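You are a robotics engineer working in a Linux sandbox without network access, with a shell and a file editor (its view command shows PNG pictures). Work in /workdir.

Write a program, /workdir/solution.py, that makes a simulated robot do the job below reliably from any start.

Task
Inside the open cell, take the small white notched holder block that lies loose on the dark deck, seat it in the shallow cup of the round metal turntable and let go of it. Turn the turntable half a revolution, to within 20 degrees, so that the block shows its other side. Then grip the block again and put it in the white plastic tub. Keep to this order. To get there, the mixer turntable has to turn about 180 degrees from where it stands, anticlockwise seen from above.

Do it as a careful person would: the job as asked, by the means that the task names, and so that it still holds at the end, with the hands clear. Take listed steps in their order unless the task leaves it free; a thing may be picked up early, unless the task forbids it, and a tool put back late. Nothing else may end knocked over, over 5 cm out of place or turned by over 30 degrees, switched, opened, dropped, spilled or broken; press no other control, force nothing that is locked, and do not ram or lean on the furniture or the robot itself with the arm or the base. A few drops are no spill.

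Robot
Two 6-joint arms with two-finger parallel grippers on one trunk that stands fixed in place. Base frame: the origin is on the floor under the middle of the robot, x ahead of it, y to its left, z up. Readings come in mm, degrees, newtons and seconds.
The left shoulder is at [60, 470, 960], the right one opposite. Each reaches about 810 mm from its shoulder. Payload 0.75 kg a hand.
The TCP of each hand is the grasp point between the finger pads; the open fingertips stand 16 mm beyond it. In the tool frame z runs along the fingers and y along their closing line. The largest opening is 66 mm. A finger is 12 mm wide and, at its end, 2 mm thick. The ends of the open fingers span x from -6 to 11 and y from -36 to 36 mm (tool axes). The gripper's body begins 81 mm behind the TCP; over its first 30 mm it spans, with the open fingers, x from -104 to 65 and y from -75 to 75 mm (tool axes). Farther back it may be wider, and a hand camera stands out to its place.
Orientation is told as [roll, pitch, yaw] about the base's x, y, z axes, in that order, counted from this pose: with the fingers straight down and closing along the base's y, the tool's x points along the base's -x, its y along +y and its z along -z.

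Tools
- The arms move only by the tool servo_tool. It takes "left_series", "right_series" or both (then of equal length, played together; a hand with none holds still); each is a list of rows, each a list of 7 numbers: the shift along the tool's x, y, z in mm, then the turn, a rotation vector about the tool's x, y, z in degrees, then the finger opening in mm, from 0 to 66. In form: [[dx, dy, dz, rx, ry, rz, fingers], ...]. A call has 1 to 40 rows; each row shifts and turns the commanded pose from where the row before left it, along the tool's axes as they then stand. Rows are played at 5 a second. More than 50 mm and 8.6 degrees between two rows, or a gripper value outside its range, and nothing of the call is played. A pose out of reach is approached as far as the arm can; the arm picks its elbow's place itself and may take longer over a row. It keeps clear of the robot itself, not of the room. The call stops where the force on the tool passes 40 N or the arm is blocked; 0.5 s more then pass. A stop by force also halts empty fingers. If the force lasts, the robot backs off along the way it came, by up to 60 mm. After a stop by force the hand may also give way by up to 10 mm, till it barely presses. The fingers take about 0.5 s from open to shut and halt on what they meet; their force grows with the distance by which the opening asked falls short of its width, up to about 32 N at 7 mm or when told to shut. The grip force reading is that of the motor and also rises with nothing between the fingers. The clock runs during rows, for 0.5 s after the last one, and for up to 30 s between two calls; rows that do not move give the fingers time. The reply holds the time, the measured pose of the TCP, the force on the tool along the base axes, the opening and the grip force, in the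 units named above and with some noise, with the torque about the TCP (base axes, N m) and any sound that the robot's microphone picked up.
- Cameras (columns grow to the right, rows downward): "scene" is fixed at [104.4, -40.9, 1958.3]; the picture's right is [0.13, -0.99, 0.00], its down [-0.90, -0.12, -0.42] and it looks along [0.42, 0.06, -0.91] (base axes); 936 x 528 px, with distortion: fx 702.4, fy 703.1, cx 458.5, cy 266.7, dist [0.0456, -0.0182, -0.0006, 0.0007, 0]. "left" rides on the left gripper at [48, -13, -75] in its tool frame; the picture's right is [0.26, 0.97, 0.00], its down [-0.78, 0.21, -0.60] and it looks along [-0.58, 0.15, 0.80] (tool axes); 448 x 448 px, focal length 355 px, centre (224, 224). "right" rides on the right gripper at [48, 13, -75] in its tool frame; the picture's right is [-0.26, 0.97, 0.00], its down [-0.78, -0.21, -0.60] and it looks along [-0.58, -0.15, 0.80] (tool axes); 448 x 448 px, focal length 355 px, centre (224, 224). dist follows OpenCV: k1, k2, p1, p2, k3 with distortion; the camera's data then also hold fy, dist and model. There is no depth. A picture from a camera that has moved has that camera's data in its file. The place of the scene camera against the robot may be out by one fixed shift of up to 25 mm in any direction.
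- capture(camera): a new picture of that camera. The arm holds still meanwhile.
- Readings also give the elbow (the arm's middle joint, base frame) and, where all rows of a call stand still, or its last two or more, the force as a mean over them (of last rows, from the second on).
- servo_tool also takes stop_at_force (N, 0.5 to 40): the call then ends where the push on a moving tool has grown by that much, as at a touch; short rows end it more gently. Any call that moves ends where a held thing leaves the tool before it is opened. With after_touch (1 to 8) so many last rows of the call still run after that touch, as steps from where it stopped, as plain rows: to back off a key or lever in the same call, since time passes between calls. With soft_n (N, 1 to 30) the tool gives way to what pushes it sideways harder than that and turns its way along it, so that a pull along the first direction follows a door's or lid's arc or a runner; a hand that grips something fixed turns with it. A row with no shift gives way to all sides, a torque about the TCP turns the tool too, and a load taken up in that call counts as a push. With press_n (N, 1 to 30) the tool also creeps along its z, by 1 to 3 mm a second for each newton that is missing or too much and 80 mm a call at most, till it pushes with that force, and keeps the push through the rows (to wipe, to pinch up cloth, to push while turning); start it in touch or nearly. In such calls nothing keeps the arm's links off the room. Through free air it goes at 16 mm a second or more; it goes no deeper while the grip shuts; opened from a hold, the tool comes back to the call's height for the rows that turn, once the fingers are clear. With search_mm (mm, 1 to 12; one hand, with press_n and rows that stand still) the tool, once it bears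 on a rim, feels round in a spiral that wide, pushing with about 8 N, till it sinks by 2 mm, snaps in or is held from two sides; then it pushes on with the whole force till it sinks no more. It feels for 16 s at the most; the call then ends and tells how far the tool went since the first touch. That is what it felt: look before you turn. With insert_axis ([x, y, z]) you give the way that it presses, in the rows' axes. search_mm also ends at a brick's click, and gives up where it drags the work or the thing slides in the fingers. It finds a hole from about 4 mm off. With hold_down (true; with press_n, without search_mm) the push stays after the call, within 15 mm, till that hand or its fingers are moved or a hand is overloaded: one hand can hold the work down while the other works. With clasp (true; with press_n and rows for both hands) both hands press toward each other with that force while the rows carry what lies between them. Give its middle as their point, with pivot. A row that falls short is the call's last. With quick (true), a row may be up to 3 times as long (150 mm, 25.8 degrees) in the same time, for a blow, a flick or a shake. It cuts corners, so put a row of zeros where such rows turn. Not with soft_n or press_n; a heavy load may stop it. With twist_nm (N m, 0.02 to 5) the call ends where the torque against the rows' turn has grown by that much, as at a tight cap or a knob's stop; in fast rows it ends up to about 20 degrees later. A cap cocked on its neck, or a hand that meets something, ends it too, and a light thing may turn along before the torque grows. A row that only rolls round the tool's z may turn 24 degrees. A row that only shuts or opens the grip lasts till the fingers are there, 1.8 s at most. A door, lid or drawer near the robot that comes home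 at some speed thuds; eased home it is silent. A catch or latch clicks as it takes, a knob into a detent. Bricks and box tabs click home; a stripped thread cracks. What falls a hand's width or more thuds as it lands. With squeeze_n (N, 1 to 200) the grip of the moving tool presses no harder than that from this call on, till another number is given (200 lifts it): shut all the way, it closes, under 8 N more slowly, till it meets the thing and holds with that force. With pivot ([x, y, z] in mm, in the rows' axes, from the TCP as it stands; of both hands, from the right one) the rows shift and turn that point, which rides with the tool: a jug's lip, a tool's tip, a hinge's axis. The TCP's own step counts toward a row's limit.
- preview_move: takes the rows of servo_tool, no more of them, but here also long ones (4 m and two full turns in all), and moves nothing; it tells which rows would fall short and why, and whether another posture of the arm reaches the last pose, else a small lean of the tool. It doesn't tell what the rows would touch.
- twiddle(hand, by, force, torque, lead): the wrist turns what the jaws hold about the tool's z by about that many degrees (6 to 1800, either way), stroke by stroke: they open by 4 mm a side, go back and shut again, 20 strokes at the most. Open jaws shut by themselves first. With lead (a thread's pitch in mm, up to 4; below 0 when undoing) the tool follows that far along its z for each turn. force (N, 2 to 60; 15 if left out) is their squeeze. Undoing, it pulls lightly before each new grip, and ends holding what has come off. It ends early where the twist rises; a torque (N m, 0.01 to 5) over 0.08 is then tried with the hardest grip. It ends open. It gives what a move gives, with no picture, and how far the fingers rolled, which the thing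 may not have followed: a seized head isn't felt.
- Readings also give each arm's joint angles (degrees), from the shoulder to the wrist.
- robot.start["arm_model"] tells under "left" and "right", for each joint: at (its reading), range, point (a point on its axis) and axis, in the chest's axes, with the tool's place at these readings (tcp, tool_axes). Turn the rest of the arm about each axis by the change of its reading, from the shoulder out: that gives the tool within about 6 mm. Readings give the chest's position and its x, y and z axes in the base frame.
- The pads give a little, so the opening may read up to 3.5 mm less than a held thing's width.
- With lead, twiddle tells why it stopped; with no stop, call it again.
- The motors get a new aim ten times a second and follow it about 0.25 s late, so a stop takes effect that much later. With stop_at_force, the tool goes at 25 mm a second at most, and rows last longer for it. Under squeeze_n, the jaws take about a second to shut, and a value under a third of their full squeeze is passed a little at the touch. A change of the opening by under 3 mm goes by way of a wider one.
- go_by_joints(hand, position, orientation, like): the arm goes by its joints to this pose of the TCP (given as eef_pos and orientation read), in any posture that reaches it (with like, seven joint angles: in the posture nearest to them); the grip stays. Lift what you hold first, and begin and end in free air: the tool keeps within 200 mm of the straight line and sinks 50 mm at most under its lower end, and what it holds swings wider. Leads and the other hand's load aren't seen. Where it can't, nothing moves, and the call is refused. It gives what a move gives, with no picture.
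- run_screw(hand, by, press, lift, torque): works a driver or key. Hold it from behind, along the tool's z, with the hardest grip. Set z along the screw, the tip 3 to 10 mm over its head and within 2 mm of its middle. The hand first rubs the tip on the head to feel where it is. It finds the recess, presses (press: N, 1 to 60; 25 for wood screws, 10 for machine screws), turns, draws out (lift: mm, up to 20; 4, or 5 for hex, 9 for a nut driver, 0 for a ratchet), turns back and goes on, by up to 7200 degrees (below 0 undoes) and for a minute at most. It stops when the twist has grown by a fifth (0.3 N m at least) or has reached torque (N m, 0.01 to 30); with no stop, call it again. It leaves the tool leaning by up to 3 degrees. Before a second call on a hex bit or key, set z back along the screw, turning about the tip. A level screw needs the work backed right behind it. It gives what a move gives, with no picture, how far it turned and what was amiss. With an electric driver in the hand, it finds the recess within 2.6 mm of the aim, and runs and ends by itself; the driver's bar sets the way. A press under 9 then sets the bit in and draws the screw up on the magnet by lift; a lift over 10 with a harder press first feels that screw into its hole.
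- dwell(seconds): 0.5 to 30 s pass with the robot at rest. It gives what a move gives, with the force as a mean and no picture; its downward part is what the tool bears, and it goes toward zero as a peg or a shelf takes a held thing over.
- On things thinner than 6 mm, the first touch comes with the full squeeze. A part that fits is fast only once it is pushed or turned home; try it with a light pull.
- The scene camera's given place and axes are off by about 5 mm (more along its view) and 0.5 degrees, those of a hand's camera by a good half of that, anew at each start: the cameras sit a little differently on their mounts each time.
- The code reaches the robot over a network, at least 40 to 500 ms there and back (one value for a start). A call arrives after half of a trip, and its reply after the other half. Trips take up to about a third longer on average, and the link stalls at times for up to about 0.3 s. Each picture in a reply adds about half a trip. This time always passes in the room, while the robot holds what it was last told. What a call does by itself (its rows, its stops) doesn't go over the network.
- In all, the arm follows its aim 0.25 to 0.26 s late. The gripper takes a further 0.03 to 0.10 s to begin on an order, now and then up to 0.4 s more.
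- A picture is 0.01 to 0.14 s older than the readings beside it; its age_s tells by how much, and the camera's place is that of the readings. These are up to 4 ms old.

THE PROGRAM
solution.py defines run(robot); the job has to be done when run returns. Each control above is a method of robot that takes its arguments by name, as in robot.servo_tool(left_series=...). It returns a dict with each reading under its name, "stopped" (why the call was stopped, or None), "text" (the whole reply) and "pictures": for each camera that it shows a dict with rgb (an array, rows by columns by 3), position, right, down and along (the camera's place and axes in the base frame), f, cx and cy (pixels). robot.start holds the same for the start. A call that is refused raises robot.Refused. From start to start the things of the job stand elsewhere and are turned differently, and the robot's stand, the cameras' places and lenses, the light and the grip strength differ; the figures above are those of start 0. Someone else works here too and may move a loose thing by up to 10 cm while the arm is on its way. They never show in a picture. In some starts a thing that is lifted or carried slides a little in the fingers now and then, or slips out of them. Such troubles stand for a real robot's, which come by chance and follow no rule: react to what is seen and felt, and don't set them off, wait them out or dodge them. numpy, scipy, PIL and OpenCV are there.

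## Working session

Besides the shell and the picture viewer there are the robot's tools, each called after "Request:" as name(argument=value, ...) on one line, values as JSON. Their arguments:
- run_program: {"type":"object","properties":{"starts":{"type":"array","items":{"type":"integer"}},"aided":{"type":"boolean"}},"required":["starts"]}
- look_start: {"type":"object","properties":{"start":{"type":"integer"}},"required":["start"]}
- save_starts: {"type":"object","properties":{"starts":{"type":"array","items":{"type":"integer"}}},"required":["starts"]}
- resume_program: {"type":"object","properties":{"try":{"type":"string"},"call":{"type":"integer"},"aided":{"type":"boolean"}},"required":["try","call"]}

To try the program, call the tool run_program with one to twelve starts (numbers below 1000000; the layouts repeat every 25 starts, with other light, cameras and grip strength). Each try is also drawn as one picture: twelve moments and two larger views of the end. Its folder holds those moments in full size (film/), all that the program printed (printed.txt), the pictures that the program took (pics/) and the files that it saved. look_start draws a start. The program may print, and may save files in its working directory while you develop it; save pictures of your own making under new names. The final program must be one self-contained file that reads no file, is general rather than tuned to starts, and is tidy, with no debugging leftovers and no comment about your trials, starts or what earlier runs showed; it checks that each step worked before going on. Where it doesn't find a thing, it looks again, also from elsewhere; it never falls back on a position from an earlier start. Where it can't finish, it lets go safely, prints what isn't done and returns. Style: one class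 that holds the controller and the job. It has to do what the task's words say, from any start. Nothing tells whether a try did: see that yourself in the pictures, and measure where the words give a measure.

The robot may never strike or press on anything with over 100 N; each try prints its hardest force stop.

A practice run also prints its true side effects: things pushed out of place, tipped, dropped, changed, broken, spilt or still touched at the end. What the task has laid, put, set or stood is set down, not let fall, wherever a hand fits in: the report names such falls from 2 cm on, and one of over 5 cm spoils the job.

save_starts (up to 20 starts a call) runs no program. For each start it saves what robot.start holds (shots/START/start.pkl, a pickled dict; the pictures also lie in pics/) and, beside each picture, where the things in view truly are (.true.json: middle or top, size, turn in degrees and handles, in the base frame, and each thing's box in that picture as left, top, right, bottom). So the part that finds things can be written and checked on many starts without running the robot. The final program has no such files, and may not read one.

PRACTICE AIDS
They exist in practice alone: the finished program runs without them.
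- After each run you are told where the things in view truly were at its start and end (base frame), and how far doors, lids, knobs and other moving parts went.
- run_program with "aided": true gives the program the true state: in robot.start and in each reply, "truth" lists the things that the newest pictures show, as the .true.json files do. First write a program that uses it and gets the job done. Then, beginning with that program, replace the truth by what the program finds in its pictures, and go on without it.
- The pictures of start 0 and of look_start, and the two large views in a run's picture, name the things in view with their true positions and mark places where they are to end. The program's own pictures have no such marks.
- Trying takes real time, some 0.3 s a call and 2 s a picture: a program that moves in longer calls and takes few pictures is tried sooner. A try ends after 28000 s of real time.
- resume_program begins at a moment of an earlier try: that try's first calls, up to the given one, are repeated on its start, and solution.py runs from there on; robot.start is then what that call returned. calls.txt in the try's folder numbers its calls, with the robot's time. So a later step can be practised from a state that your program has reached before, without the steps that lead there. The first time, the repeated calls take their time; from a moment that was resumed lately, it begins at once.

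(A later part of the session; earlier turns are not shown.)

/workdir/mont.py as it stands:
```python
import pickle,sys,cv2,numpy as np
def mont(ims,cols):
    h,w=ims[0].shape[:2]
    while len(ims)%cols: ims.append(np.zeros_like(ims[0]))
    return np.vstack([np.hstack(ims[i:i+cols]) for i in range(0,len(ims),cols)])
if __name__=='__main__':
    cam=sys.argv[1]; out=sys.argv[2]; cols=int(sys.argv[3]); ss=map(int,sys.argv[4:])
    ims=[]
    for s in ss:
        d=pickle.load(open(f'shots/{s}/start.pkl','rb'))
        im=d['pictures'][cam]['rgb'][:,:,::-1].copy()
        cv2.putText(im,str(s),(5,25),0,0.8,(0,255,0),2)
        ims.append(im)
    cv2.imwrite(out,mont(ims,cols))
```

```bash
cd /workdir && cat src/e_plan.py src/f_move.py
```

```text
    # ---------------------------------------------------------------- planning

    def arm_spheres(self, hand, joints, opening):
        """Centres and radii of spheres that cover fingers, gripper and arm, with a margin."""
        ridges = [((8.8, 0, 16), (21.7, 0, -41)), ((-2, 0, 16), (-23, 6, -41)),
                  ((8.8, 2.5, 16), (20, 27, -41)), ((-2, 2.5, 16), (-23, 27, -41))]
        finger = [(*np.add(tip, np.subtract(root, tip) * part), 2.5 + 3 * part)
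                  for tip, root in ridges for part in (0, 0.1, 0.22, 0.37, 0.55, 0.76, 1)]
        finger += [(x, 14, z, 22) for x in (-11, 11) for z in (-52, -70)]
        spheres = [(x, side * (y + opening / 2), z, radius) for side in (-1, 1) for x, y, z, radius in finger]
        spheres += [(x, y, -96, 21) for x in np.linspace(-89, 50, 7) for y in np.linspace(-60, 60, 6)]
        spheres += [(57, self.SIDE[hand] * 15 + y, -88, 28) for y in (-9, 9)] + [(0, 0, z, 52) for z in (-135, -170, -200)]
        spheres = np.array(spheres)
        upper, fore, tool = self.links(hand, joints)
        centres = [carry(tool, spheres[:, :3]), carry(fore, np.outer(np.arange(0, 300, 40), (0, 0, 1))),
                   carry(upper, np.outer(np.arange(140, 301, 40), (0, 0, 1)))]
        return np.concatenate(centres, -2), np.concatenate([spheres[:, 3], [58, 52] + [42] * 6, [45] * 4 + [55]])

    @staticmethod
    def wedge(first, second):
        """Signed distance from the region in which two signed distances are both negative."""
        return np.where((first > 0) & (second > 0), np.hypot(first, second), np.maximum(first, second))

    def distance(self, points, block):
        """Signed distance of points from the cell and from the things in it."""
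        x, y, z = np.moveaxis(points, -1, 0)
        gaps = [z - self.DECK]
        if "cup" in self.seen:
            cup = self.pose("cup")
            x, y = x - cup[0, 3], y - cup[1, 3]
            gaps.append(self.wedge(self.FRONT - x, y - self.POSTS[0]))
            gaps.append(self.POSTS[1] - y + self.DOOR_SLOPE * np.maximum(self.FRONT - x, 0))
            gaps.append(self.wedge(np.hypot(x - self.HOLE[0], y - self.HOLE[1]) - self.RING_RADIUS, z - self.DECK - 8))
            x, y, z = np.moveaxis(carry(inverse(cup), points), -1, 0)
            radius = np.hypot(x, y)
            gaps.append(self.wedge(abs(radius - self.RIM_MIDDLE) - self.RIM_OUTER + self.RIM_MIDDLE, z - self.RIM_DEPTH))
            gaps += [self.wedge(radius - self.RIM_OUTER, z), self.wedge(radius - 76, z + 8)]
        if "tub" in self.seen:
            x, y, z = np.moveaxis(carry(inverse(self.pose("tub")), points), -1, 0)
            length, width = self.TUB[:2] / 2 - self.TUB_CORNER
            outside = self.wedge(abs(x) - length, abs(y) - width) - self.TUB_CORNER
            wall = self.TUB_TAPER + 3 + (self.TUB_FLANGE - self.TUB_TAPER - 2) * np.clip(z / self.TUB[2], 0, 1)
            gaps.append(self.wedge(np.maximum(outside, -outside - wall), z - self.TUB[2] - 3))
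            gaps.append(self.wedge(outside, z - self.TUB_FLOOR))
        if block and "block" in self.seen and not self.holder:
            x, y, z = np.moveaxis(abs(carry(inverse(self.pose("block")), points)) - self.BLOCK / 2, -1, 0)
            gaps.append(self.wedge(self.wedge(x, y), z))
        return np.min(gaps, 0)

    def clearance(self, hand, joints, opening, load=None, block=True):
        """Least gap between the arm, with the block at the pose `load` in its hand, and all else."""
        centres, radii = self.arm_spheres(hand, joints, opening)
        gap = (self.distance(centres, block) - radii).min(-1)
        if load is None:
            return gap
        corners = np.array(list(itertools.product((-1, -0.3, 0.3, 1), (-1, 0, 1), (-1, 1)))) * self.BLOCK / 2
        return np.minimum(gap, self.distance(carry(self.links(hand, joints)[2] @ load, corners), False).min(-1) - 4)

    def strain(self, hand, tools, opening, load=None, margin=0, block=True):
        """Cost of a series of tool poses (first axis): reach, posture and nearness to things."""
        joints, short = self.joints_for(hand, tools)
        beyond = np.maximum(abs(joints - self.JOINT_RANGE.mean(0)) - np.ptp(self.JOINT_RANGE, axis=0) / 2 + 6, 0)
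        gap = self.clearance(hand, joints, opening, load, block) - margin
        elbow, roll, wrist = joints[..., 2], joints[..., 3], joints[..., 4]
        fault = (short + beyond.sum(-1) + np.maximum(27 - elbow, 0) + np.maximum(18 - wrist, 0) + np.maximum(-gap, 0)).max(0)
        fault += np.maximum(abs(np.diff(joints, axis=0)) - 60, 0).sum((0, -1))
        posture = (np.maximum(60 - elbow, 0) / 8) ** 2 + (np.maximum(40 - wrist, 0) / 10) ** 2 + (roll / 60) ** 2
        near = 6 * np.exp(-np.maximum(gap, 0) / 4)
        return (fault > 0) * 2 * self.FORBIDDEN + 5 * fault + posture.max(0) + near.mean(0)

    def optimise(self, cost, size, start=None, loyalty=10):
        """Least cost over the cube -1..1, or near a start, by differential evolution: the choices and their cost."""
        def rate(choices):
            return cost(choices) + (0 if start is None else loyalty * norm(choices - start))

        random, count = self.random, 64
        if start is None:
            pool = random.uniform(-1, 1, (1000, size)) * (random.random((1000, size)) > 0.25)
        else:
            pool = np.clip(start + np.linspace(0, 0.2, count)[:, None] * random.normal(size=(count, size)), -1, 1)
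        costs = rate(pool)
        pool, costs = pool[np.argsort(costs)[:count]], np.sort(costs)[:count]
        for _ in range(size * (6 if start is None else 2)):
            leaders = pool[np.argsort(costs)[random.integers(count // 6, size=count)]]
            pull = leaders - pool + random.permutation(pool) - random.permutation(pool)
            trial = pool + pull * random.uniform(0.3, 0.9, (count, 1)) * (random.random(pool.shape) < 0.85)
            trial = np.clip(trial, -1, 1)
            trial_costs = rate(trial)
            pool, costs = np.where((trial_costs < costs)[:, None], trial, pool), np.minimum(trial_costs, costs)
        return pool[costs.argmin()], costs.min()

    @staticmethod
    def backed_off(tool, up, blend, heights):
        """The tool at these heights over a pose, on a line between upright (blend -1) and along the fingers (1)."""
        share = np.asarray(blend)[..., None] / 2 + 0.5
        way = unit((1 - share) * up - share * tool[..., :3, 2])
        return frame(np.multiply.outer(heights, way / np.maximum(way @ up, 0.5)[..., None])) @ tool

    def up(self, ground):
        return self.pose(ground)[:3, 2]

    def grasp(self, choice):
        """Tool pose in the block's frame from six choices, and its cost. The jaws close across one ridge."""
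        ridge, flip, lean, side_lean, depth = np.moveaxis(choice, -1, 0)[:5]
        down = -self.pose("block")[:3, :3].T @ self.up(self.anchor["block"][0])
        tool = frame(np.multiply.outer(np.where(ridge > 0, 1, -1), (19.5, 0, 0)))
        tool = tool @ spin(1, np.degrees(np.arctan2(down[0], down[2])) + 60 * lean) @ spin(0, 25 * side_lean**3)
        tool = tool @ spin(2, 180 * (flip > 0)) @ frame(np.multiply.outer(depth, (0, 0, 5.5)) + (-3.7, 0, -13.5))
        return tool, 3 * lean**2 + 25 * abs(side_lean) ** 3 + 1.5 * (depth - 0.6) ** 2

    def pick_cost(self, hand, block, grasp, blend, ground, real=True):
        tools = self.backed_off(block @ grasp, self.up(ground), blend, (0, 15, 40, 70))
        return self.strain(hand, tools, self.OPEN, block=real)

    def placement(self, hand, ground, choice, load):
        """The block's pose at its release, from seven choices; the height to come down from; and the cost."""
        x, y, yaw, pitch, roll, gap = np.moveaxis(choice, -1, 0)[:6]
        site, area, gap = self.pose("cup"), (0, 0), np.maximum(gap + 0.6, 0) * (50 if ground == "tub" else 4)
        turn = spin(2, 180 * yaw) @ spin(1, 30 * pitch**3) @ spin(0, 15 * roll**3)
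        if ground == "base":
            site, area = frame((site[0, 3] + self.FRONT + 170, 20, self.DECK)), (75, 160)
        elif ground == "tub":  # any side of the block may lie down there, so the choices set the tool's way
            site, area = self.pose("tub") @ frame((0, 0, self.TUB_FLOOR)), (55, 30)
            shoulder = carry(inverse(site), [self.SHOULDER[hand]])[0]
            turn = spin(2, np.degrees(np.arctan2(-shoulder[1], -shoulder[0]))) @ spin(1, 150 - 38 * pitch)
            turn = turn @ spin(0, 30 * roll**3) @ spin(2, 180 * yaw) @ load * (1, 1, 1, 0) + np.diag((0, 0, 0, 1))
        height = abs(turn[..., 2, :3]) @ self.BLOCK / 2 + gap
        tilt = np.degrees(np.arccos(np.clip(turn[..., 2, 2], -1, 1)))
        fall = height - self.BLOCK[2] / 2 - np.interp(abs(turn[..., 2, 0]), (0.93, 0.98), (0, 10))
        block = site @ frame(np.stack([x * area[0], y * area[1], height], -1)) @ turn
        if ground == "tub":
            return block, 104 - gap, 0.5 * fall + np.maximum(fall - 13, 0) + 0.12 * tilt + 50 * (fall > 43)
        return block, 40 + 0 * gap, tilt + 3 * gap + self.FORBIDDEN * (fall > 14)

    def put_poses(self, hand, ground, choice, load, shares):
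        """Tool poses at these shares of the way up from a placement, and the placement's cost."""
        block, rise, cost = self.placement(hand, ground, choice, load)
        tool = block @ inverse(load)
        way = self.backed_off(tool, self.up(ground), choice[..., 6], 1)[..., :3, 3] - tool[..., :3, 3]
        return frame(np.multiply.outer(shares, rise)[..., None] * way) @ tool, cost

    def put_cost(self, hand, ground, choice, load, onward):
        tools, cost = self.put_poses(hand, ground, choice, load, np.linspace(0, 1, 6 if ground == "tub" else 3))
        if onward is not None:
            cost = cost + self.pick_cost("right", tools[0] @ load, onward, 0.5, "base", real=False)
        tools[0] = frame(4.5 * self.up(ground)) @ tools[0]
        return cost + self.strain(hand, tools, self.AJAR, load, block=False)

    def plan_transfer(self, hand, ground, start=None, onward=None, pick=True):
        """Choices for a grasp (6) and a placement (7) that suit each other, and their cost.

        A placement on the deck must also suit the grasp `onward` of the right hand.
        """
        def cost(choice):
            grasp, total = self.grasp(choice[:, :6])
            total = total + self.put_cost(hand, ground, choice[:, 6:], inverse(grasp), onward)
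            if pick:
                total += self.pick_cost(hand, self.pose("block"), grasp, choice[:, 5], self.anchor["block"][0])
            return total
        if start is not None or ground == "cup":
            return self.optimise(cost, 13, start)
        return min((self.optimise(cost, 13) for _ in range(3)), key=lambda result: result[1])

    def plan_put(self, hand, ground, start=None, onward=None):
        """Choices for a placement of the block as it lies in the hand, and their cost."""
        return self.optimise(lambda choice: self.put_cost(hand, ground, choice, self.local_pose("block"), onward), 7, start)

    def stroke_poses(self, choice, angle):
        """Tool poses that pinch the rim and lead it round by the angle; the last choice shortens it."""
        place, flip, lean, side_lean, part = np.moveaxis(choice, -1, 0)
        angle = angle * np.clip(1.1 + 0.7 * part, 0, 1)
        grip = frame((0, self.RIM_MIDDLE, 3.5)) @ spin(1, 180 + 55 * lean) @ spin(0, 20 * side_lean**3)
        grip = grip @ spin(2, 180 * (flip > 0)) @ frame((-3.7, 0, -16))
        grip = frame(np.multiply.outer(5.5 * abs(grip[..., 2, 0]) + 8 * abs(grip[..., 2, 1]), (0, 0, 1))) @ grip
        return self.pose("cup") @ spin(2, 90 + 180 * place + np.multiply.outer(np.linspace(-0.5, 0.5, 13), angle)) @ grip, angle

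    def plan_stroke(self, hand, angle, start=None):
        def cost(choice):
            tools, done = self.stroke_poses(choice, angle)
            lift = frame(45 * self.up("cup"))
            series = np.concatenate([[lift @ tools[0]], tools[::3], [lift @ tools[-1]]])
            swept = carry(inverse(self.pose("cup")), self.arm_spheres(hand, self.joints_for(hand, tools[0])[0], self.PINCH)[0][:, :64])
            block = self.wedge(norm(swept[..., :2]) - norm(self.local_pose("block")[:2, 3]) - 38, swept[..., 2] - 35).min(1)
            total = self.strain(hand, series, self.PINCH, block=False) + np.where(block < 0, 50 - 5 * block, 0)
            total += 2 * choice[:, 2] ** 2 + 12 * abs(choice[:, 3]) ** 3 + 25 * (1 - done / angle)
            return total
        return self.optimise(cost, 5, start)

    def plan_view(self, hand, target, distance):
        """A tool pose from which the hand's camera sees a place from about this far, or None."""
        now, load = self.joints(hand), self.local_pose("block") if self.holder == hand else None

        def tools(choice):
            heading, dip, roll, far = np.moveaxis(choice, -1, 0)
            eye = frame(target) @ spin(2, 180 * heading) @ spin(1, 147 + 28 * dip) @ spin(2, 180 * roll)
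            eye = eye @ spin(0, -14 * (load is not None))
            return eye @ frame(np.multiply.outer(distance * 1.5**far, (0, 0, -1))) @ inverse(self.mount[hand])

        def cost(choice):
            tool = tools(choice)
            travel = norm((self.joints_for(hand, tool)[0] - now) * (1, 1, 1, 0.7, 0.7, 0.4))
            return self.strain(hand, tool[None], self.OPEN, load, 35) + travel / 25 + 8 * choice[:, 3] ** 2 + 2 * (choice[:, 1] - 0.3) ** 2
        choice, total = self.optimise(cost, 4)
        return tools(choice) if total < self.FORBIDDEN else None

    @staticmethod
    def polyline(corners, count):
        """Points along straight legs between corners (first axis)."""
        legs = [np.linspace(a, b, count + 1)[1:] for a, b in zip(corners, corners[1:])]
        return np.concatenate([corners[:1]] + legs)

    def plan_route(self, hand, goal):
        """Joint angles along a free way to a goal; a carried block is kept from over the waste hole."""
        start, load = self.joints(hand), self.local_pose("block") if self.holder == hand else None
        opening = self.width[hand]
        ends = self.links(hand, [start, goal])[2][:, :3, 3]
        end_gaps = self.clearance(hand, np.array([start, goal]), opening, load)

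        def trouble(path):
            tools = self.links(hand, path)[2]
            wanted = np.minimum(14, (end_gaps - 1 + 0.15 * norm(tools[..., None, :3, 3] - ends)).min(-1))
            fault = np.maximum(wanted - self.clearance(hand, path, opening, load), 0).max(0)
            fault += np.maximum(min(18, start[4]) - path[..., 4], 0).max(0) + np.maximum(min(27, start[2]) - path[..., 2], 0).max(0)
            if load is None:
                return fault, 0
            block = (tools @ load)[..., :3, 3]
            over_hole = np.maximum(self.RING_RADIUS - norm(block[..., :2] - self.pose("cup")[:2, 3] - self.HOLE), 0)
            return fault, 0.3 * over_hole.max(0) + 0.1 * (block[..., 2].max(0) - block[[0, -1], ..., 2].max(0))

        def corners(choice):
            corners = np.linspace(start, goal, 4)[:, None] + np.zeros((len(choice), 1))
            corners[1:3] += np.swapaxes(choice.reshape(-1, 2, 6), 0, 1) * (25, 45, 45, 40, 40, 40)
            return np.clip(corners, *(self.JOINT_RANGE + [[3], [-3]]))

        def cost(choice):
            fault, risk = trouble(self.polyline(corners(choice), 7))
            return 5 * fault + risk + 3 * norm(choice)

        choice = np.zeros(12)
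        fault, risk = trouble(self.polyline(corners(choice[None]), 16)[:, 0])
        for first in (choice, None, None):
            if fault < 2.5 and (risk < 5 or first is None):
                break
            choice = self.optimise(cost, 12, first, loyalty=0)[0]
            fault, risk = trouble(self.polyline(corners(choice[None]), 16)[:, 0])
        if fault >= 2.5:
            raise self.Setback("no free way for the arm")
        return self.polyline(corners(choice[None]), 16)[:, 0]

    # ---------------------------------------------------------------- moving

    def take_readings(self, reply):
        for hand in self.SIDE:
            roll, pitch, yaw = reply[hand + "_orientation"]
            tool = frame(reply[hand + "_eef_pos"]) @ spin(2, yaw) @ spin(1, pitch) @ spin(0, roll) @ spin(1, 180)
            self.read[hand] = self.joints_for(hand, tool)[0]
            self.width[hand] = reply[hand + "_grip_width"]

    def lag(self, hand, joints, direction):
        """What the soft joints stay off their command by, through weight and through friction."""
        load, learnt = self.gravity_load(joints)[..., 1:2], self.extra_lag[hand]
        sag = (0, -0.1, 0.4, 0, 0, 0) + load * (0, 2, 0, 0, 0, 0) + learnt[0]
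        friction = (0.07, 0.55, 0.35, 0.2, 0.3, 0.25) + abs(load) * (0, 0.85, 0, 0, 0, 0) + learnt[1]
        return sag - direction * friction

    def play(self, commands):
        """Send commanded poses as rows. Returns why the arm was stopped, if it was."""
        hand, poses = self.hand, [self.command[self.hand]]
        for pose in commands:
            row = step(poses[-1], pose)
            parts = np.linspace(0, 1, 2 + int(max(norm(row[:3]) / 48, norm(row[3:]) / 8.4)))[1:]
            poses += list(poses[-1] @ frame(np.outer(parts, row[:3]), np.outer(parts, row[3:])))
        for first in range(0, len(poses) - 1, 40):
            series = np.array(poses[first:first + 41])
            rows = [row + [self.opening[hand]] for row in step(series[:-1], series[1:]).round(4).tolist()]
            reply = self.robot.servo_tool(**{hand + "_series": rows})
            self.take_readings(reply)
            if reply["stopped"]:
                self.command[hand] = self.links(hand, self.read[hand])[2]
                return reply["stopped"]
            self.command[hand] = series[-1]
        return None

    def drive(self, path, pace, free=True):
        """Follow a path of true joint angles at so many mm a row, with the commands leading by the lag."""
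        hand = self.hand
        path = path - self.joint_error(hand, path)
        for _ in range(15):
            tools = self.links(hand, path)[2]
            rows = step(tools[:-1], tools[1:])
            turns = np.maximum(norm(rows[:, 3:]), abs(np.diff(path, axis=0)).max(1))
            length = np.append(0, np.cumsum(np.maximum(norm(rows[:, :3]) / pace, turns / (2 + pace / 5)) + 1e-6))
            count = int(length[-1]) + 3
            speed = np.minimum(np.minimum(np.arange(count) + 1, count - np.arange(count)), 3)
            marks = np.append(0, np.cumsum(speed)) / speed.sum() * length[-1]
            aims = np.stack([np.interp(marks, length, column) for column in path.T], -1)
            change = np.diff(aims, axis=0)
            direction = np.sign(change) * (abs(change) > 0.003)
            direction = np.vstack([direction[:1], direction, direction[-1:], direction[-1:], np.zeros(6)])
            aims = np.vstack([aims, [path[-1]] * 3])
            stopped = self.play(self.links(hand, aims - self.lag(hand, aims, direction))[2])
            self.check_hold()
            if not stopped:
                break
            # Near full stretch the joints' friction alone reads as a large force; elsewhere a stop is a touch.
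            if self.read[hand][2] > 55 or "force" not in stopped:
                raise self.Setback(f"the arm was stopped: {stopped}")
            nearest = norm(path[:-1] - self.read[hand]).argmin()
            path, pace = np.vstack([self.read[hand], path[nearest + 1:]]), min(pace, 10)
        else:
            raise self.Setback("the arm does not get through")
        if free and path[-1, 1] > -10:
            steady = direction[-2] * (abs(direction[-6:-1].mean(0)) == 1)
            miss = np.clip(self.read[hand] - path[-1], -0.6, 0.6)
            self.extra_lag[hand] += 0.25 * miss * np.array([abs(steady), -steady])

    def slide(self, goal, pace=7, free=True):
        """Move the tool in a straight line."""
        start = self.pose(self.hand)
        parts = np.outer(np.linspace(0, 1, 13), step(start, goal))
        self.drive(self.joints_for(self.hand, start @ frame(parts[:, :3], parts[:, 3:]))[0], pace, free)

    def travel(self, joints):
        """Move the arm through free air."""
        self.drive(self.plan_route(self.hand, joints), 16 if self.holder else 22)

    def grip(self, opening):
        if opening != self.opening[self.hand]:
            self.opening[self.hand] = opening
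            self.play([self.command[self.hand]] * 3)

    def check_hold(self):
        if self.holder == self.hand and self.width[self.hand] < 8:
            self.attach("block", "base", self.pose("block"), np.ones(6))
            self.holder = None
            raise self.Setback("the block has slipped out of the fingers")
```

```bash
cd /workdir && cat src/g_job.py; cat dev_tail.py; cat mk.py; cat rp.py; cat ed.py
```

```text
    # ---------------------------------------------------------------- the job

    def sees(self, camera, name, tumbled=False):
        view = self.look(camera)
        return name in view.found or self.search(view, name, tumbled)

    def view_from_near(self, place, distance):
        tool = self.plan_view(self.hand, place, distance)
        if tool is not None:
            self.travel(self.joints_for(self.hand, tool)[0])

    def locate(self, name, tumbled=False):
        """See a thing with the hand's camera: where it was last, else where a look round shows it."""
        for y in (60, -130, 250, 60, -130, 250, -300, 420):
            if name in self.seen:
                self.view_from_near(self.pose(name)[:3, 3], 330 if name == "tub" else 240)
                if self.sees(self.hand, name, tumbled):
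                    return
                self.seen.discard(name)
            if not self.sees("scene", name, tumbled):
                self.view_from_near((self.random.uniform(470, 580), y, self.DECK), 380)
                self.sees(self.hand, name, tumbled)
        raise self.Failed(f"the {name} was not found")

    def survey(self):
        for camera in ("left", "scene"):
            view = self.examine(camera, self.robot.start["pictures"][camera])
            for name in ("cup", "block", "tub"):
                if name not in self.seen and (name == "cup" or "cup" in self.seen):
                    self.search(view, name)
        for name in ("cup", "tub"):
            self.locate(name)

    def approach(self, name, goal, stages, replan):
        """Lead the hand down to a thing, correcting by sight; goal(share) is the pose at a share of the way up."""
        for share in stages:
            for _ in range(5):
                if share == 1:
                    self.travel(self.joints_for(self.hand, goal(1))[0])
                else:
                    self.way_out = goal(1)
                    self.slide(goal(share))
                view = self.look(self.hand)
                if name not in view.found and self.in_sight(view, name) and (share == 1 or name == "block"):
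                    raise self.Setback(f"the {name} is not where it was")
                if share == 1:
                    replan()
                miss = step(self.pose(self.hand), goal(share))
                if norm(miss[:3]) < 2.5 + 4 * share and norm(miss[3:]) < 3:
                    break
                if share < 1 and norm(miss[:3]) > 18:
                    raise self.Setback(f"the {name} has moved")
            else:
                if norm(miss[:3]) > 5 + 4 * share:
                    raise self.Setback(f"the hand does not settle at the {name}")

    def withdraw(self):
        """Leave a narrow place the way the hand came in."""
        goal, self.way_out = self.way_out, None
        if goal is not None:
            self.slide(goal)

    def refine(self, plan, planner):
        """Adapt a plan to what has been seen since; make a new one if it no longer suits."""
        plan.choice, cost = planner(plan.choice)
        if cost > plan.cost + 15:
            plan.choice, cost = min((plan.choice, cost), planner(None), key=lambda result: result[1])
            plan.cost = cost
        if cost >= self.FORBIDDEN:
            raise self.Setback("the plan no longer suits")

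    def pick(self, plan):
        hand, ground = self.hand, self.anchor["block"][0]

        def goal(share):
            tool = self.pose("block") @ self.grasp(plan.choice[:6])[0]
            return self.backed_off(tool, self.up(ground), plan.choice[5], 70 * share)

        self.grip(self.OPEN)
        self.approach("block", goal, (1, 0.45, 0), lambda: self.refine(
            plan, lambda start: self.plan_transfer(hand, plan.ground, start, plan.onward)))
        self.grip(0)
        if not self.BLOCK[1] - 7 < self.width[hand] < self.BLOCK[1] + 3:
            raise self.Setback("the fingers have not closed on the block")
        self.holder = hand
        self.attach("block", hand, self.squared(inverse(self.pose(hand)) @ self.pose("block")), (2.5, 0.5, 2.5, 2, 5, 2))
        self.look(hand)
        self.withdraw()
        plan.choice = plan.choice[6:]

    @staticmethod
    def squared(load):
        """A pose of the block in the hand as the shut jaws leave it: in their middle and square to them."""
        load = load.copy()
        load[1, 3] = 0
        turn = np.cross(load[:3, 1], (0, np.sign(load[1, 1]), 0))
        load[:3, :3] = frame(turn=np.degrees(turn))[:3, :3] @ load[:3, :3]
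        return load

    def put(self, plan):
        hand, ground = self.hand, plan.ground

        def goal(share):
            return self.put_poses(hand, ground, plan.choice, self.local_pose("block"), share)[0]

        def replan():
            self.refine(plan, lambda start: self.plan_put(hand, ground, start, plan.onward))

        self.look(hand)
        replan()
        self.approach("tub" if ground == "tub" else "cup", goal, (1, 0.3), replan)
        self.slide(goal(0), 4, free=False)
        block = inverse(self.pose(ground)) @ self.pose("block")
        self.grip(self.AJAR)
        self.holder = None
        self.attach("block", ground, self.at_rest(block, ground), (4, 4, 0.5, 0.4, 0.4, 5))
        self.withdraw()
        self.grip(self.OPEN)

    def at_rest(self, block, ground):
        """The upright pose on the ground below a pose of the block."""
        floor = {"base": self.DECK, "cup": 0, "tub": self.TUB_FLOOR}[ground]
        yaw = np.degrees(np.arctan2(-block[0, 1], block[1, 1]))
        return frame((block[0, 3], block[1, 3], floor + self.BLOCK[2] / 2), (0, 0, yaw))

    def plan_carry(self, goal):
        """The best way to take the block to a goal: with one hand, or by way of the deck to the right hand."""
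        plans = []
        for hand in self.SIDE:
            if max(norm(self.pose(name)[:3, 3] - self.SHOULDER[hand]) for name in ("block", goal)) < 860:
                choice, cost = self.plan_transfer(hand, goal)
                plans.append(SimpleNamespace(hand=hand, ground=goal, choice=choice, cost=cost, onward=None, total=cost))
        if goal == "tub" and not (self.hand == "right" and min([plan.total for plan in plans], default=np.inf) < self.FORBIDDEN) and min([plan.total for plan in plans], default=np.inf) > self.RELAY:
            choice, later = self.plan_transfer("right", goal, pick=False)
            onward = self.grasp(choice[:6])[0]
            choice, cost = self.plan_transfer("left", "base", onward=onward)
            plans.append(SimpleNamespace(hand="left", ground="base", choice=choice, cost=cost, onward=onward,
                                         total=later + self.RELAY + max(cost - 30, 0)))
        plan = min(plans, key=lambda plan: plan.total, default=None)
        if plan is None or plan.total >= self.FORBIDDEN:
            raise self.Setback(f"no hand can take the block to the {goal}")
        return plan

    def use(self, hand):
        """Park the working hand and take the other one to work."""
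        if hand != self.hand:
            self.park()
            self.hand = hand
        if hand == "right" and self.joints(hand)[0] < 20:  # back off the shut door, fold, and swing to the opening
            if self.clearance(hand, self.joints(hand), self.OPEN) < 10:
                self.slide(frame((-110, 0, 0)) @ self.pose(hand), 12)
            folded = np.append(self.joints(hand)[0], self.PARKED[hand][1:])
            self.drive(self.polyline(np.array([self.joints(hand), folded, self.PARKED[hand]]), 16), 20)

    def park(self):
        self.travel(self.PARKED[self.hand])

    def lies_in(self, goal):
        """Whether the block is believed to stand in the cup or to lie in the tub."""
        block = inverse(self.pose(goal)) @ self.pose("block")
        if goal == "cup":
            return self.anchor["block"][0] == "cup" and norm(block[:2, 3]) < 28 and block[2, 2] > 0.98
        return self.anchor["block"][0] == "tub" and (abs(block[:2, 3]) < self.TUB[:2] / 2).all()

    def recover(self, setback):
        print(f"Trying again: {setback}")
        if not self.holder and self.opening[self.hand] == 0:
            self.grip(self.AJAR)
        try:
            self.withdraw()
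        except self.Setback as further:
            print(f"Trying again: {further}")

    def deliver(self, goal):
        """Take the block to the cup or the tub, and begin anew after each setback."""
        plan, tumbled = None, False
        for _ in range(12):
            try:
                if not self.holder:
                    self.grip(self.OPEN)
                    self.locate("block", tumbled)
                    if self.lies_in(goal):
                        return
                    plan = self.plan_carry(goal)
                    if plan.hand != self.hand:
                        self.use(plan.hand)
                        self.locate(goal)
                        continue
                    self.pick(plan)
                    tumbled = True
                elif not self.sees(self.hand, plan.ground if plan.ground != "base" else "cup"):
                    self.locate(goal)
                self.put(plan)
                if plan.ground == "tub":
                    return
            except self.Setback as setback:
                self.recover(setback)
        raise self.Failed(f"the block did not get into the {goal}")

    def stroke(self, angle):
        """Pinch the turntable's rim and lead it round by up to this angle."""
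        hand = self.hand
        choice, cost = self.plan_stroke(hand, angle)
        if cost >= self.FORBIDDEN:
            raise self.Setback("no grip on the rim is in reach")
        plan = SimpleNamespace(choice=choice, cost=cost)

        def goal(share):
            return frame(45 * share * self.up("cup")) @ self.stroke_poses(plan.choice, angle)[0][0]

        self.grip(self.PINCH)
        self.approach("cup", goal, (1, 0.35, 0), lambda: self.refine(plan, lambda start: self.plan_stroke(hand, angle, start)))
        self.grip(0)
        before = self.pose(hand)
        try:
            if not 0.7 < self.width[hand] < 11:
                raise self.Setback("the fingers have not closed on the rim")
            self.drive(self.joints_for(hand, self.stroke_poses(plan.choice, angle)[0])[0], 6, free=False)
        finally:
            led = before[:3, :3] @ step(before, self.pose(hand))[3:] @ self.up("cup")
            self.led += led
            self.attach("block", "cup", spin(2, led) @ self.local_pose("block"), (4, 4, 0.5, 0.4, 0.4, 10))
            self.way_out = frame(45 * self.up("cup")) @ self.pose(hand)
            self.grip(self.PINCH)
        self.withdraw()

    def block_yaw(self):
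        block = self.local_pose("block")
        return np.degrees(np.arctan2(block[1, 0], block[0, 0]))

    def turn_table(self):
        """Turn in strokes of a quarter turn at most, so that the block's angle tells how far it has gone."""
        turned, yaw = 0, self.block_yaw()
        for _ in range(10):
            rest = 180 - turned
            if abs(rest) < 7:
                return
            self.led = 0
            try:
                self.stroke(rest / np.ceil(abs(rest) / 100))
            except self.Setback as setback:
                self.recover(setback)
            self.grip(self.OPEN)
            self.locate("block")
            turned += self.led / 2 + wrap(self.block_yaw() - yaw - self.led / 2, 180)
            yaw = self.block_yaw()
            print(f"The turntable has turned by {turned:.0f} degrees.")
        if abs(180 - turned) > 18:
            raise self.Failed(f"the turntable has turned by {turned:.0f} degrees only")

    def run(self):
        self.survey()
        self.deliver("cup")
        self.turn_table()
        self.deliver("tub")
        self.park()
        print("Done.")


def run(robot):
    Job(robot).run()


# ======== development wrapper ========
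import pickle, time, traceback, builtins, sys
class Rec:
    def __init__(s, robot):
        s.r = robot; s.start = robot.start; s.Refused = robot.Refused; s.log = [("start", {}, robot.start)]; s.t = 0
    def __getattr__(s, name):
        def call(**kw):
            r = getattr(s.r, name)(**kw); s.log.append((name, kw, r)); s.t = r.get("t", s.t); return r
        return call
def instrument(job, out, draw=None):
    np.set_printoptions(linewidth=220, suppress=True, precision=1)
    def say(*a): out.write("%5.0f #%d " % (job.robot.t, len(job.robot.log) - 1) + " ".join(map(str, a)) + "\n"); out.flush()
    job.say = say; job.lags = []
    def around(name, before=None, after=None):
        f = getattr(job, name)
        def g(*a, **k):
            if before: before(*a, **k)
            t0 = time.process_time(); r = f(*a, **k)
            if after: after(r, time.process_time() - t0, *a, **k)
            return r
        setattr(job, name, g)
    fits = {}
    def P(n):
        p = job.local_pose(n); return "%s@%s %s yaw %.0f tilt %.0f" % (n, job.anchor[n][0], p[:3, 3], np.degrees(np.arctan2(p[1, 0], p[0, 0])), np.degrees(np.arccos(np.clip(p[2, 2], -1, 1))))
    around("accept", lambda v, n, f: fits.__setitem__(n, f))
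    def F(n): return "%s %.2f/%.1f/%.0f" % (n, fits[n].share, fits[n].shown, fits[n].surprise)
    def looked(v, t, c, p):
        say("  look", c, "|", " ".join(F(n) for n in sorted(v.found)), "|", P("block") if "block" in v.found else "", "missed", [n for n in sorted(job.seen - v.found) if job.in_sight(v, n)])
        if draw: draw(v)
    around("examine", None, looked)
    def searched(r, t, v, n, *a):
        say("  search", n, a, (F(n) + " " + P(n)) if r else "NONE", "%.0fs" % t)
        if draw and r: draw(v)
    around("search", None, searched)
    def driven(r, t, path, pace, free=True):
        h = job.hand; last = job.robot.log[-1][2]
        say("  drive", h[0], pace, "q", job.joints(h).round(), "dq", job.joints(h) - path[-1], "d", job.pose(h)[:3, 3] - job.links(h, path[-1])[2][:3, 3], "at", job.pose(h)[:3, 3].round(), "F", np.round(last[h + "_wrist_force"]), "w", job.width[h])
    around("drive", None, driven)
    around("play", None, lambda r, t, c: r and say("  STOP", r[:200]))
    around("grip", None, lambda r, t, o: say("  grip", o, job.width[job.hand], job.robot.log[-1][2].get(job.hand + "_grasp_force")))
    for n in ("plan_transfer", "plan_put", "plan_stroke"):
        around(n, None, lambda r, t, *a, n=n, **k: say("  " + n, a[:2], "cost %.1f" % r[1], np.round(r[0] * 100).astype(int), "%.0fs" % t))
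    for n in ("locate", "pick", "put", "stroke", "deliver", "use", "park", "recover"):
        around(n, lambda *a, n=n, **k: say(n.upper(), *[x for x in a if not isinstance(x, SimpleNamespace)], *[(x.hand, x.ground, round(x.total)) for x in a if isinstance(x, SimpleNamespace)]))
def run(robot):
    rec = Rec(robot); job = Job(rec); instrument(job, open("log.txt", "w"))
    try: job.run()
    except Exception: print(traceback.format_exc()[-700:])
    finally: pickle.dump(rec.log, open("log.pkl", "wb"))
    print("t=%.0f calls=%d cpu=%.0f" % (rec.t, len(rec.log), time.process_time()))
import glob,sys
src=''.join(open(f).read() for f in sorted(glob.glob('/workdir/src/*.py')))
open('/workdir/job.py','w').write(src)
open('/workdir/dev.py','w').write(src+open('/workdir/dev_tail.py').read())
if 'dev' in sys.argv: open('/workdir/solution.py','w').write(open('/workdir/dev.py').read())
if 'final' in sys.argv: open('/workdir/solution.py','w').write(src)
"""replay a logged try offline: rp.py RUN out.png call-numbers...  (uses the try's own solution.py so that the calls match)"""
import os; os.environ['OMP_NUM_THREADS']='1'; os.environ['OPENBLAS_NUM_THREADS']='1'
import sys,pickle,importlib.util,copy,io,contextlib,cv2,numpy as np
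from mont import mont
from types import SimpleNamespace
def draw(j,view,names,z=1,state=None):
    im=cv2.resize(view.picture['rgb'][:,:,::-1],None,fx=z,fy=z,interpolation=cv2.INTER_CUBIC)
    for n in names:
        _,px,nr=j.outline(view,n,j.state if state is None else state)[:3]
        for p,q in zip(px,nr):
            if abs(p).max()>3000: continue
            a=((p+.5)*z-.5); f=view.free[int(np.clip(p[1],0,view.free.shape[0]-1)),int(np.clip(p[0],0,view.free.shape[1]-1))]
            cv2.line(im,tuple((a*16).astype(int).tolist()),tuple(((a+q*2.5)*16).astype(int).tolist()),((0,200,0) if n in view.found else (0,0,255)) if f else (255,128,0),1,cv2.LINE_AA,4)
    return im
class Play:
    class Refused(Exception): pass
    def __init__(s,L): s.L=L; s.start=L[0][2]; s.i=0
    def __getattr__(s,name):
        def call(**kw):
            s.i+=1
            if s.i>=len(s.L) or s.L[s.i][0]!=name: raise KeyboardInterrupt
            return s.L[s.i][2]
        return call
FIELDS='state covariance anchor seen holder hand read width mount finger_fits read_at_picture'.split()
def snaps(run):
    """belief before each look"""
    f=f'runs/{run}/snaps.pkl'
    if os.path.exists(f): return pickle.load(open(f,'rb'))
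    sp=importlib.util.spec_from_file_location('m',f'runs/{run}/solution.py'); m=importlib.util.module_from_spec(sp); sp.loader.exec_module(m)
    L=pickle.load(open(f'runs/{run}/log.pkl','rb')); r=Play(L); j=m.Job(r); out=[]; ex=j.examine
    def examine(c,p):
        out.append((r.i,c,p,copy.deepcopy({k:getattr(j,k) for k in FIELDS}))); return ex(c,p)
    j.examine=examine
    try:
        with contextlib.redirect_stdout(io.StringIO()): j.run()
    except (KeyboardInterrupt,Exception): pass
    pickle.dump((L[0][2],out),open(f,'wb')); return L[0][2],out
def restore(start,snap):
    import job
    j=job.Job(SimpleNamespace(start=start)); j.__dict__.update(copy.deepcopy(snap)); return j
if __name__=='__main__':
    start,S=snaps(sys.argv[1]); ims=[]
    for i,c,p,snap in S:
        if str(i) in sys.argv[3:]:
            j=restore(start,snap); v=j.examine(c,p); im=draw(j,v,sorted(j.seen))
            if c=='scene': im=cv2.resize(im,(448,448))
            cv2.putText(im,str(i),(5,25),0,0.8,(0,255,255),2); ims.append(im)
    cv2.imwrite(sys.argv[2],mont(ims,min(4,len(ims))))
class Ed:
    def __init__(s,f): s.f='/workdir/src/'+f; s.s=open(s.f).read()
    def rep(s,a,b,n=1):
        assert s.s.count(a)==n,(a,s.s.count(a)); s.s=s.s.replace(a,b); return s
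    def cut(s,a,b,new):
        i=s.s.index(a); k=s.s.index(b,i+1) if b else len(s.s); s.s=s.s[:i]+new+s.s[k:]; return s
    def save(s): open(s.f,'w').write(s.s)
```

```bash
cd /workdir && ls runs | tail -30; ls runs/009_start11; grep -n "" runs/009_start11/log.txt | tail -75 | cut -c1-230
```

```text
003_start0
004_start0
005_start0
005_start12
005_start17
006_start10
006_start12
006_start23
006_start35
006_start48
007_start3
008_start0
008_start1
008_start17
008_start23
008_start8
009_start10
009_start11
009_start12
009_start14
009_start2
009_start4
009_start5
009_start6
009_start7
009_start9
calls.txt
film
film.png
log.pkl
log.txt
pics
printed.txt
solution.py
98:  219 #64   look left | block 0.87/0.6/28 cup 0.73/0.6/0 | block@cup [-0.3  0.3 17.7] yaw 136 tilt 1 missed []
99:  219 #64   plan_transfer ('left', 'base') cost 3.1 [  47  -44   11    0   51  100 -100   69   44    0    0  -87   -1] 1s
100:  224 #65   drive l 7 q [ 29.  31.  62.  -2.  69. 165.] dq [ 0.  -0.   0.1  0.1  0.2  0. ] d [-1.3 -0.  -0.9] at [560. 202. 984.] F [-9.  5. -5.] w 65.5
101:  224 #66   look left | block 0.94/0.6/10 cup 0.68/0.5/0 | block@cup [-0.3  0.4 17.9] yaw 137 tilt 0 missed []
102:  227 #67   drive l 7 q [ 29.  33.  63.  -3.  65. 166.] dq [-0.  -0.2  0.4  0.  -0.2 -0. ] d [-0.9  0.6 -0.1] at [570. 199. 955.] F [-4.  3. -2.] w 65.5
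103:  227 #68   look left | block 0.88/0.6/6 cup 0.80/0.3/0 | block@cup [-0.3  0.4 17.8] yaw 137 tilt 0 missed []
104:  229 #69   grip 0 34.1 31.0
105:  229 #70   look left | block 0.93/0.4/1 cup 0.83/0.2/0 | block@left [24.3  0.1 14.7] yaw -180 tilt 174 missed []
106:  233 #71   drive l 7 q [ 29.  27.  61.  -3.  73. 166.] dq [-0.1  0.1  0.4  0.1 -0.2  0. ] d [-0.1  0.9 -3.4] at [ 549.  208. 1018.] F [15. -8.  3.] w 34.1
107:  233 #71 PUT ('left', 'base', 29)
108:  233 #72   look left | block 0.82/0.4/0 cup 0.77/0.4/1 | block@left [24.3  0.  14.7] yaw -180 tilt 174 missed []
109:  233 #72   plan_put ('left', 'base') cost 2.8 [-100   69   44    0    0  -87   -1] 0s
110:  238 #73   drive l 16 q [ 38.  24.  75.   6.  79. 117.] dq [-0.1  0.4 -0.1 -0.1  0.1 -0.3] d [ 0.9  0.8 -2.8] at [428. 159. 965.] F [ 11. -10.   2.] w 34.1
111:  238 #74   look left | block 0.95/0.4/0 | block@left [24.3  0.  14.6] yaw -180 tilt 174 missed []
112:  238 #74   plan_put ('left', 'base') cost 2.8 [-100   69   44    0    0  -87   -1] 0s
113:  242 #75   drive l 7 q [ 38.  25.  78.   6.  74. 117.] dq [ 0.   0.5 -0.3 -0.1 -0.  -0.1] d [ 1.1 -0.6 -2.9] at [427. 156. 937.] F [ 12. -10.   1.] w 34.1
114:  242 #76   look left | block 0.95/0.4/0 | block@left [24.3  0.  14.6] yaw -180 tilt 174 missed []
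115:  244 #77   drive l 4 q [ 38.  25.  80.   6.  72. 117.] dq [ 0.1 -0.1  0.2  0.1 -0.3  0.1] d [-0.4 -0.6 -0.3] at [426. 155. 927.] F [-8.  6. -5.] w 34.1
116:  246 #78   grip 45 45.1 0.1
117:  249 #79   drive l 7 q [ 38.  24.  75.   6.  79. 117.] dq [-0.1  0.   0.2 -0.1 -0.2 -0.1] d [ 0.6  0.7 -1. ] at [427. 159. 966.] F [ 14. -10.   3.] w 45.1
118:  250 #80   grip 66 66.0 0.0
119:  250 #80   grip 66 66.0 0.0
120:  250 #80 LOCATE block True
121:  254 #81   drive l 22 q [ 47.  18.  69.   7.  75. 112.] dq [-0.1  0.1 -0.5  0.1 -0.  -0.2] d [ 1.7 -0.7  2.4] at [ 393.   79. 1054.] F [10. -8.  4.] w 66.0
122:  254 #82   look left | block 1.00/1.0/1 cup 0.95/0.4/5 | block@base [420.2 130.7 915.4] yaw 80 tilt 0 missed []
123:  254 #82   plan_transfer ('left', 'tub') cost 54.7 [ 73 -45  34  -1 -35   3  33  16   0  83  -1 -10 -47] 11s
124:  254 #82   plan_transfer ('right', 'tub') cost 16.5 [-80  28 -74   5  33  20 -26 -31  12   4  77 -77 -30] 11s
125:  254 #82   plan_transfer ('right', 'tub') cost 15.8 [ 38 -55  76   2  49  14 -22 -37  11   1  74 -89  -6] 7s
126:  254 #82   plan_transfer ('left', 'base') cost 3.3 [ 35 -29   0   0  49 100 -93  68 -80  -1   0 -67 -39] 10s
127:  254 #82 USE right
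128:  254 #82 PARK
129:  289 #83   drive l 22 q [ 15. -20.  90.  -0. 111.  -0.] dq [-0.4  0.  -0.2 -0.3  0.5 -0.3] d [-0.6  2.6  0.9] at [ 287.  412. 1166.] F [-2. -0. -5.] w 66.0
130:  293 #84   drive r 12 q [-72. -30.  99.  -0. 112. -72.] dq [-0.2 -0.3  0.1 -0.3  0.3 -0.3] d [-2.2  1.6  0.6] at [ 115. -641. 1158.] F [-3.  1. -1.] w 66.0
131:  302 #85   drive r 20 q [ 55. -46. 110.   0. 116.  -0.] dq [-0.5  0.3 -0.2  0.  -0.1 -0.4] d [1.5 0.8 0.4] at [ 116. -391. 1144.] F [3. 3. 2.] w 66.0
132:  302 #85 LOCATE tub
133:  309 #86   drive r 22 q [ 48.  13.  72. -29.  89. -45.] dq [ 0.1 -0.2  0.5  0.3 -0.1 -0.1] d [-1.7  0.4 -1.4] at [ 430. -206. 1090.] F [-4. -2. -5.] w 66.0
134:  309 #87   look right | block 0.75/0.6/2 cup 0.65/0.3/2 fingers 0.95/0.8/2 | block@base [421.1 131.3 915.3] yaw 80 tilt 0 missed ['tub']
135:  309 #87   search tub (False,) NONE 5s
136:  309 #88   look scene | block 0.87/1.0/2 cup 0.95/1.0/0 | block@base [421.5 130.6 915.4] yaw 80 tilt 0 missed []
137:  309 #88   search tub (False,) tub 0.96/1.0/1 tub@base [ 553.  -113.9  900. ] yaw 63 tilt 0 7s
138:  324 #89   drive r 22 q [ 47.  15.  70. -28.  90. -44.] dq [ 0.   0.4 -0.5  0.1  0.2 -0.3] d [ 0.6  1.7 -0.5] at [ 433. -204. 1090.] F [-2. -4. -7.] w 66.0
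139:  324 #90   look right | cup 0.74/0.3/2 fingers 0.90/0.8/0 |  missed ['block', 'tub']
140:  324 #90   search tub (False,) NONE 5s
141:  324 #91   look scene | block 0.87/1.0/0 cup 0.96/1.0/0 | block@base [421.8 130.5 915.4] yaw 80 tilt 0 missed []
142:  324 #91   search tub (False,) tub 0.97/1.0/1 tub@base [ 553.4 -114.   900. ] yaw 63 tilt 0 6s
143:  338 #92   drive r 22 q [ 47.  15.  69. -28.  90. -45.] dq [ 0.1  0.2 -0.2  0.2 -0.3  0.1] d [ 0.6  2.2 -0.5] at [ 436. -202. 1090.] F [ 2.  2. -0.] w 66.0
144:  338 #93   look right | cup 0.70/0.3/0 |  missed ['block', 'tub']
145:  338 #93   search tub (False,) NONE 5s
146:  338 #94   look scene | block 0.87/1.0/0 cup 0.95/1.0/0 | block@base [421.9 130.4 915.4] yaw 80 tilt 0 missed []
147:  338 #94   search tub (False,) tub 0.97/1.0/1 tub@base [ 553.4 -114.1  900. ] yaw 63 tilt 0 6s
148:  352 #95   drive r 22 q [ 47.  15.  69. -29.  91. -46.] dq [ 0.   0.1 -0.  -0.   0.3  0.2] d [-0.6 -0.2 -0.7] at [ 436. -203. 1089.] F [-3. -4. -6.] w 66.0
149:  352 #96   look right |  |  missed ['block', 'cup', 'tub']
150:  352 #96   search tub (False,) NONE 5s
151:  352 #97   look scene | block 0.87/1.0/0 cup 0.96/1.0/0 | block@base [421.9 130.3 915.3] yaw 81 tilt 0 missed []
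152:  352 #97   search tub (False,) tub 0.97/1.0/1 tub@base [ 553.5 -114.2  900. ] yaw 63 tilt 0 6s
153:  366 #98   drive r 22 q [ 47.  15.  69. -29.  91. -46.] dq [-0.   0.1 -0.3  0.2  0.3 -0. ] d [-0.3  0.1  0.3] at [ 436. -204. 1092.] F [-2. -1. -2.] w 66.0
154:  366 #99   look right | cup 0.68/0.3/0 |  missed ['block', 'tub']
155:  366 #99   search tub (False,) NONE 6s
156:  366 #100   look scene | block 0.87/1.0/0 cup 0.96/1.0/0 | block@base [422.  130.3 915.3] yaw 81 tilt 0 missed []
157:  366 #100   search tub (False,) tub 0.97/1.0/1 tub@base [ 553.5 -114.3  900. ] yaw 63 tilt 0 6s
158:  381 #101   drive r 22 q [ 47.  15.  68. -29.  91. -47.] dq [-0.1 -0.  -0.2 -0.2  0.2  0.1] d [ 0.5 -0.9  1.6] at [ 437. -205. 1095.] F [9. 9. 8.] w 66.0
159:  381 #102   look right | cup 0.70/0.3/0 |  missed ['block', 'tub']
160:  381 #102   search tub (False,) NONE 5s
161:  381 #103   look scene | block 0.87/1.0/0 cup 0.95/1.0/0 | block@base [422.  130.3 915.3] yaw 81 tilt 0 missed []
162:  381 #103   search tub (False,) tub 0.97/1.0/1 tub@base [ 553.5 -114.3  900. ] yaw 63 tilt 0 5s
163:  394 #104   drive r 22 q [ 47.  15.  68. -29.  91. -48.] dq [ 0.  -0.1  0.3 -0.   0.   0. ] d [-0.7 -0.6 -1.2] at [ 437. -204. 1093.] F [ 1.  1. -2.] w 66.0
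164:  394 #105   look right |  |  missed ['block', 'cup', 'tub']
165:  394 #105   search tub (False,) NONE 5s
166:  394 #106   look scene | block 0.87/1.0/0 cup 0.97/1.0/0 | block@base [422.1 130.2 915.2] yaw 81 tilt 0 missed []
167:  394 #106   search tub (False,) tub 0.97/1.0/1 tub@base [ 553.5 -114.3  900. ] yaw 63 tilt 0 5s
168:  406 #107   drive r 22 q [ 47.  16.  68. -29.  91. -49.] dq [ 0.1  0.   0.2  0.  -0.1 -0.1] d [-0.6  0.7 -1.4] at [ 439. -203. 1093.] F [ 1.  2. -2.] w 66.0
169:  406 #108   look right | block 0.64/0.2/3 | block@base [421.9 130.  915.2] yaw 81 tilt 0 missed ['cup', 'tub']
170:  406 #108   search tub (False,) NONE 3s
171:  406 #109   look scene | block 0.87/1.0/0 cup 0.96/1.0/0 | block@base [421.9 130.  915.2] yaw 81 tilt 0 missed []
172:  406 #109   search tub (False,) tub 0.97/1.0/1 tub@base [ 553.1 -114.7  900. ] yaw 63 tilt 0 5s
```

```bash
cd /workdir && python3 mk.py && time python3 rp.py 009_start11 v/a.png 87 90 93 99
```

```text
real	2m56.831s
user	2m51.886s
sys	0m5.217s
```

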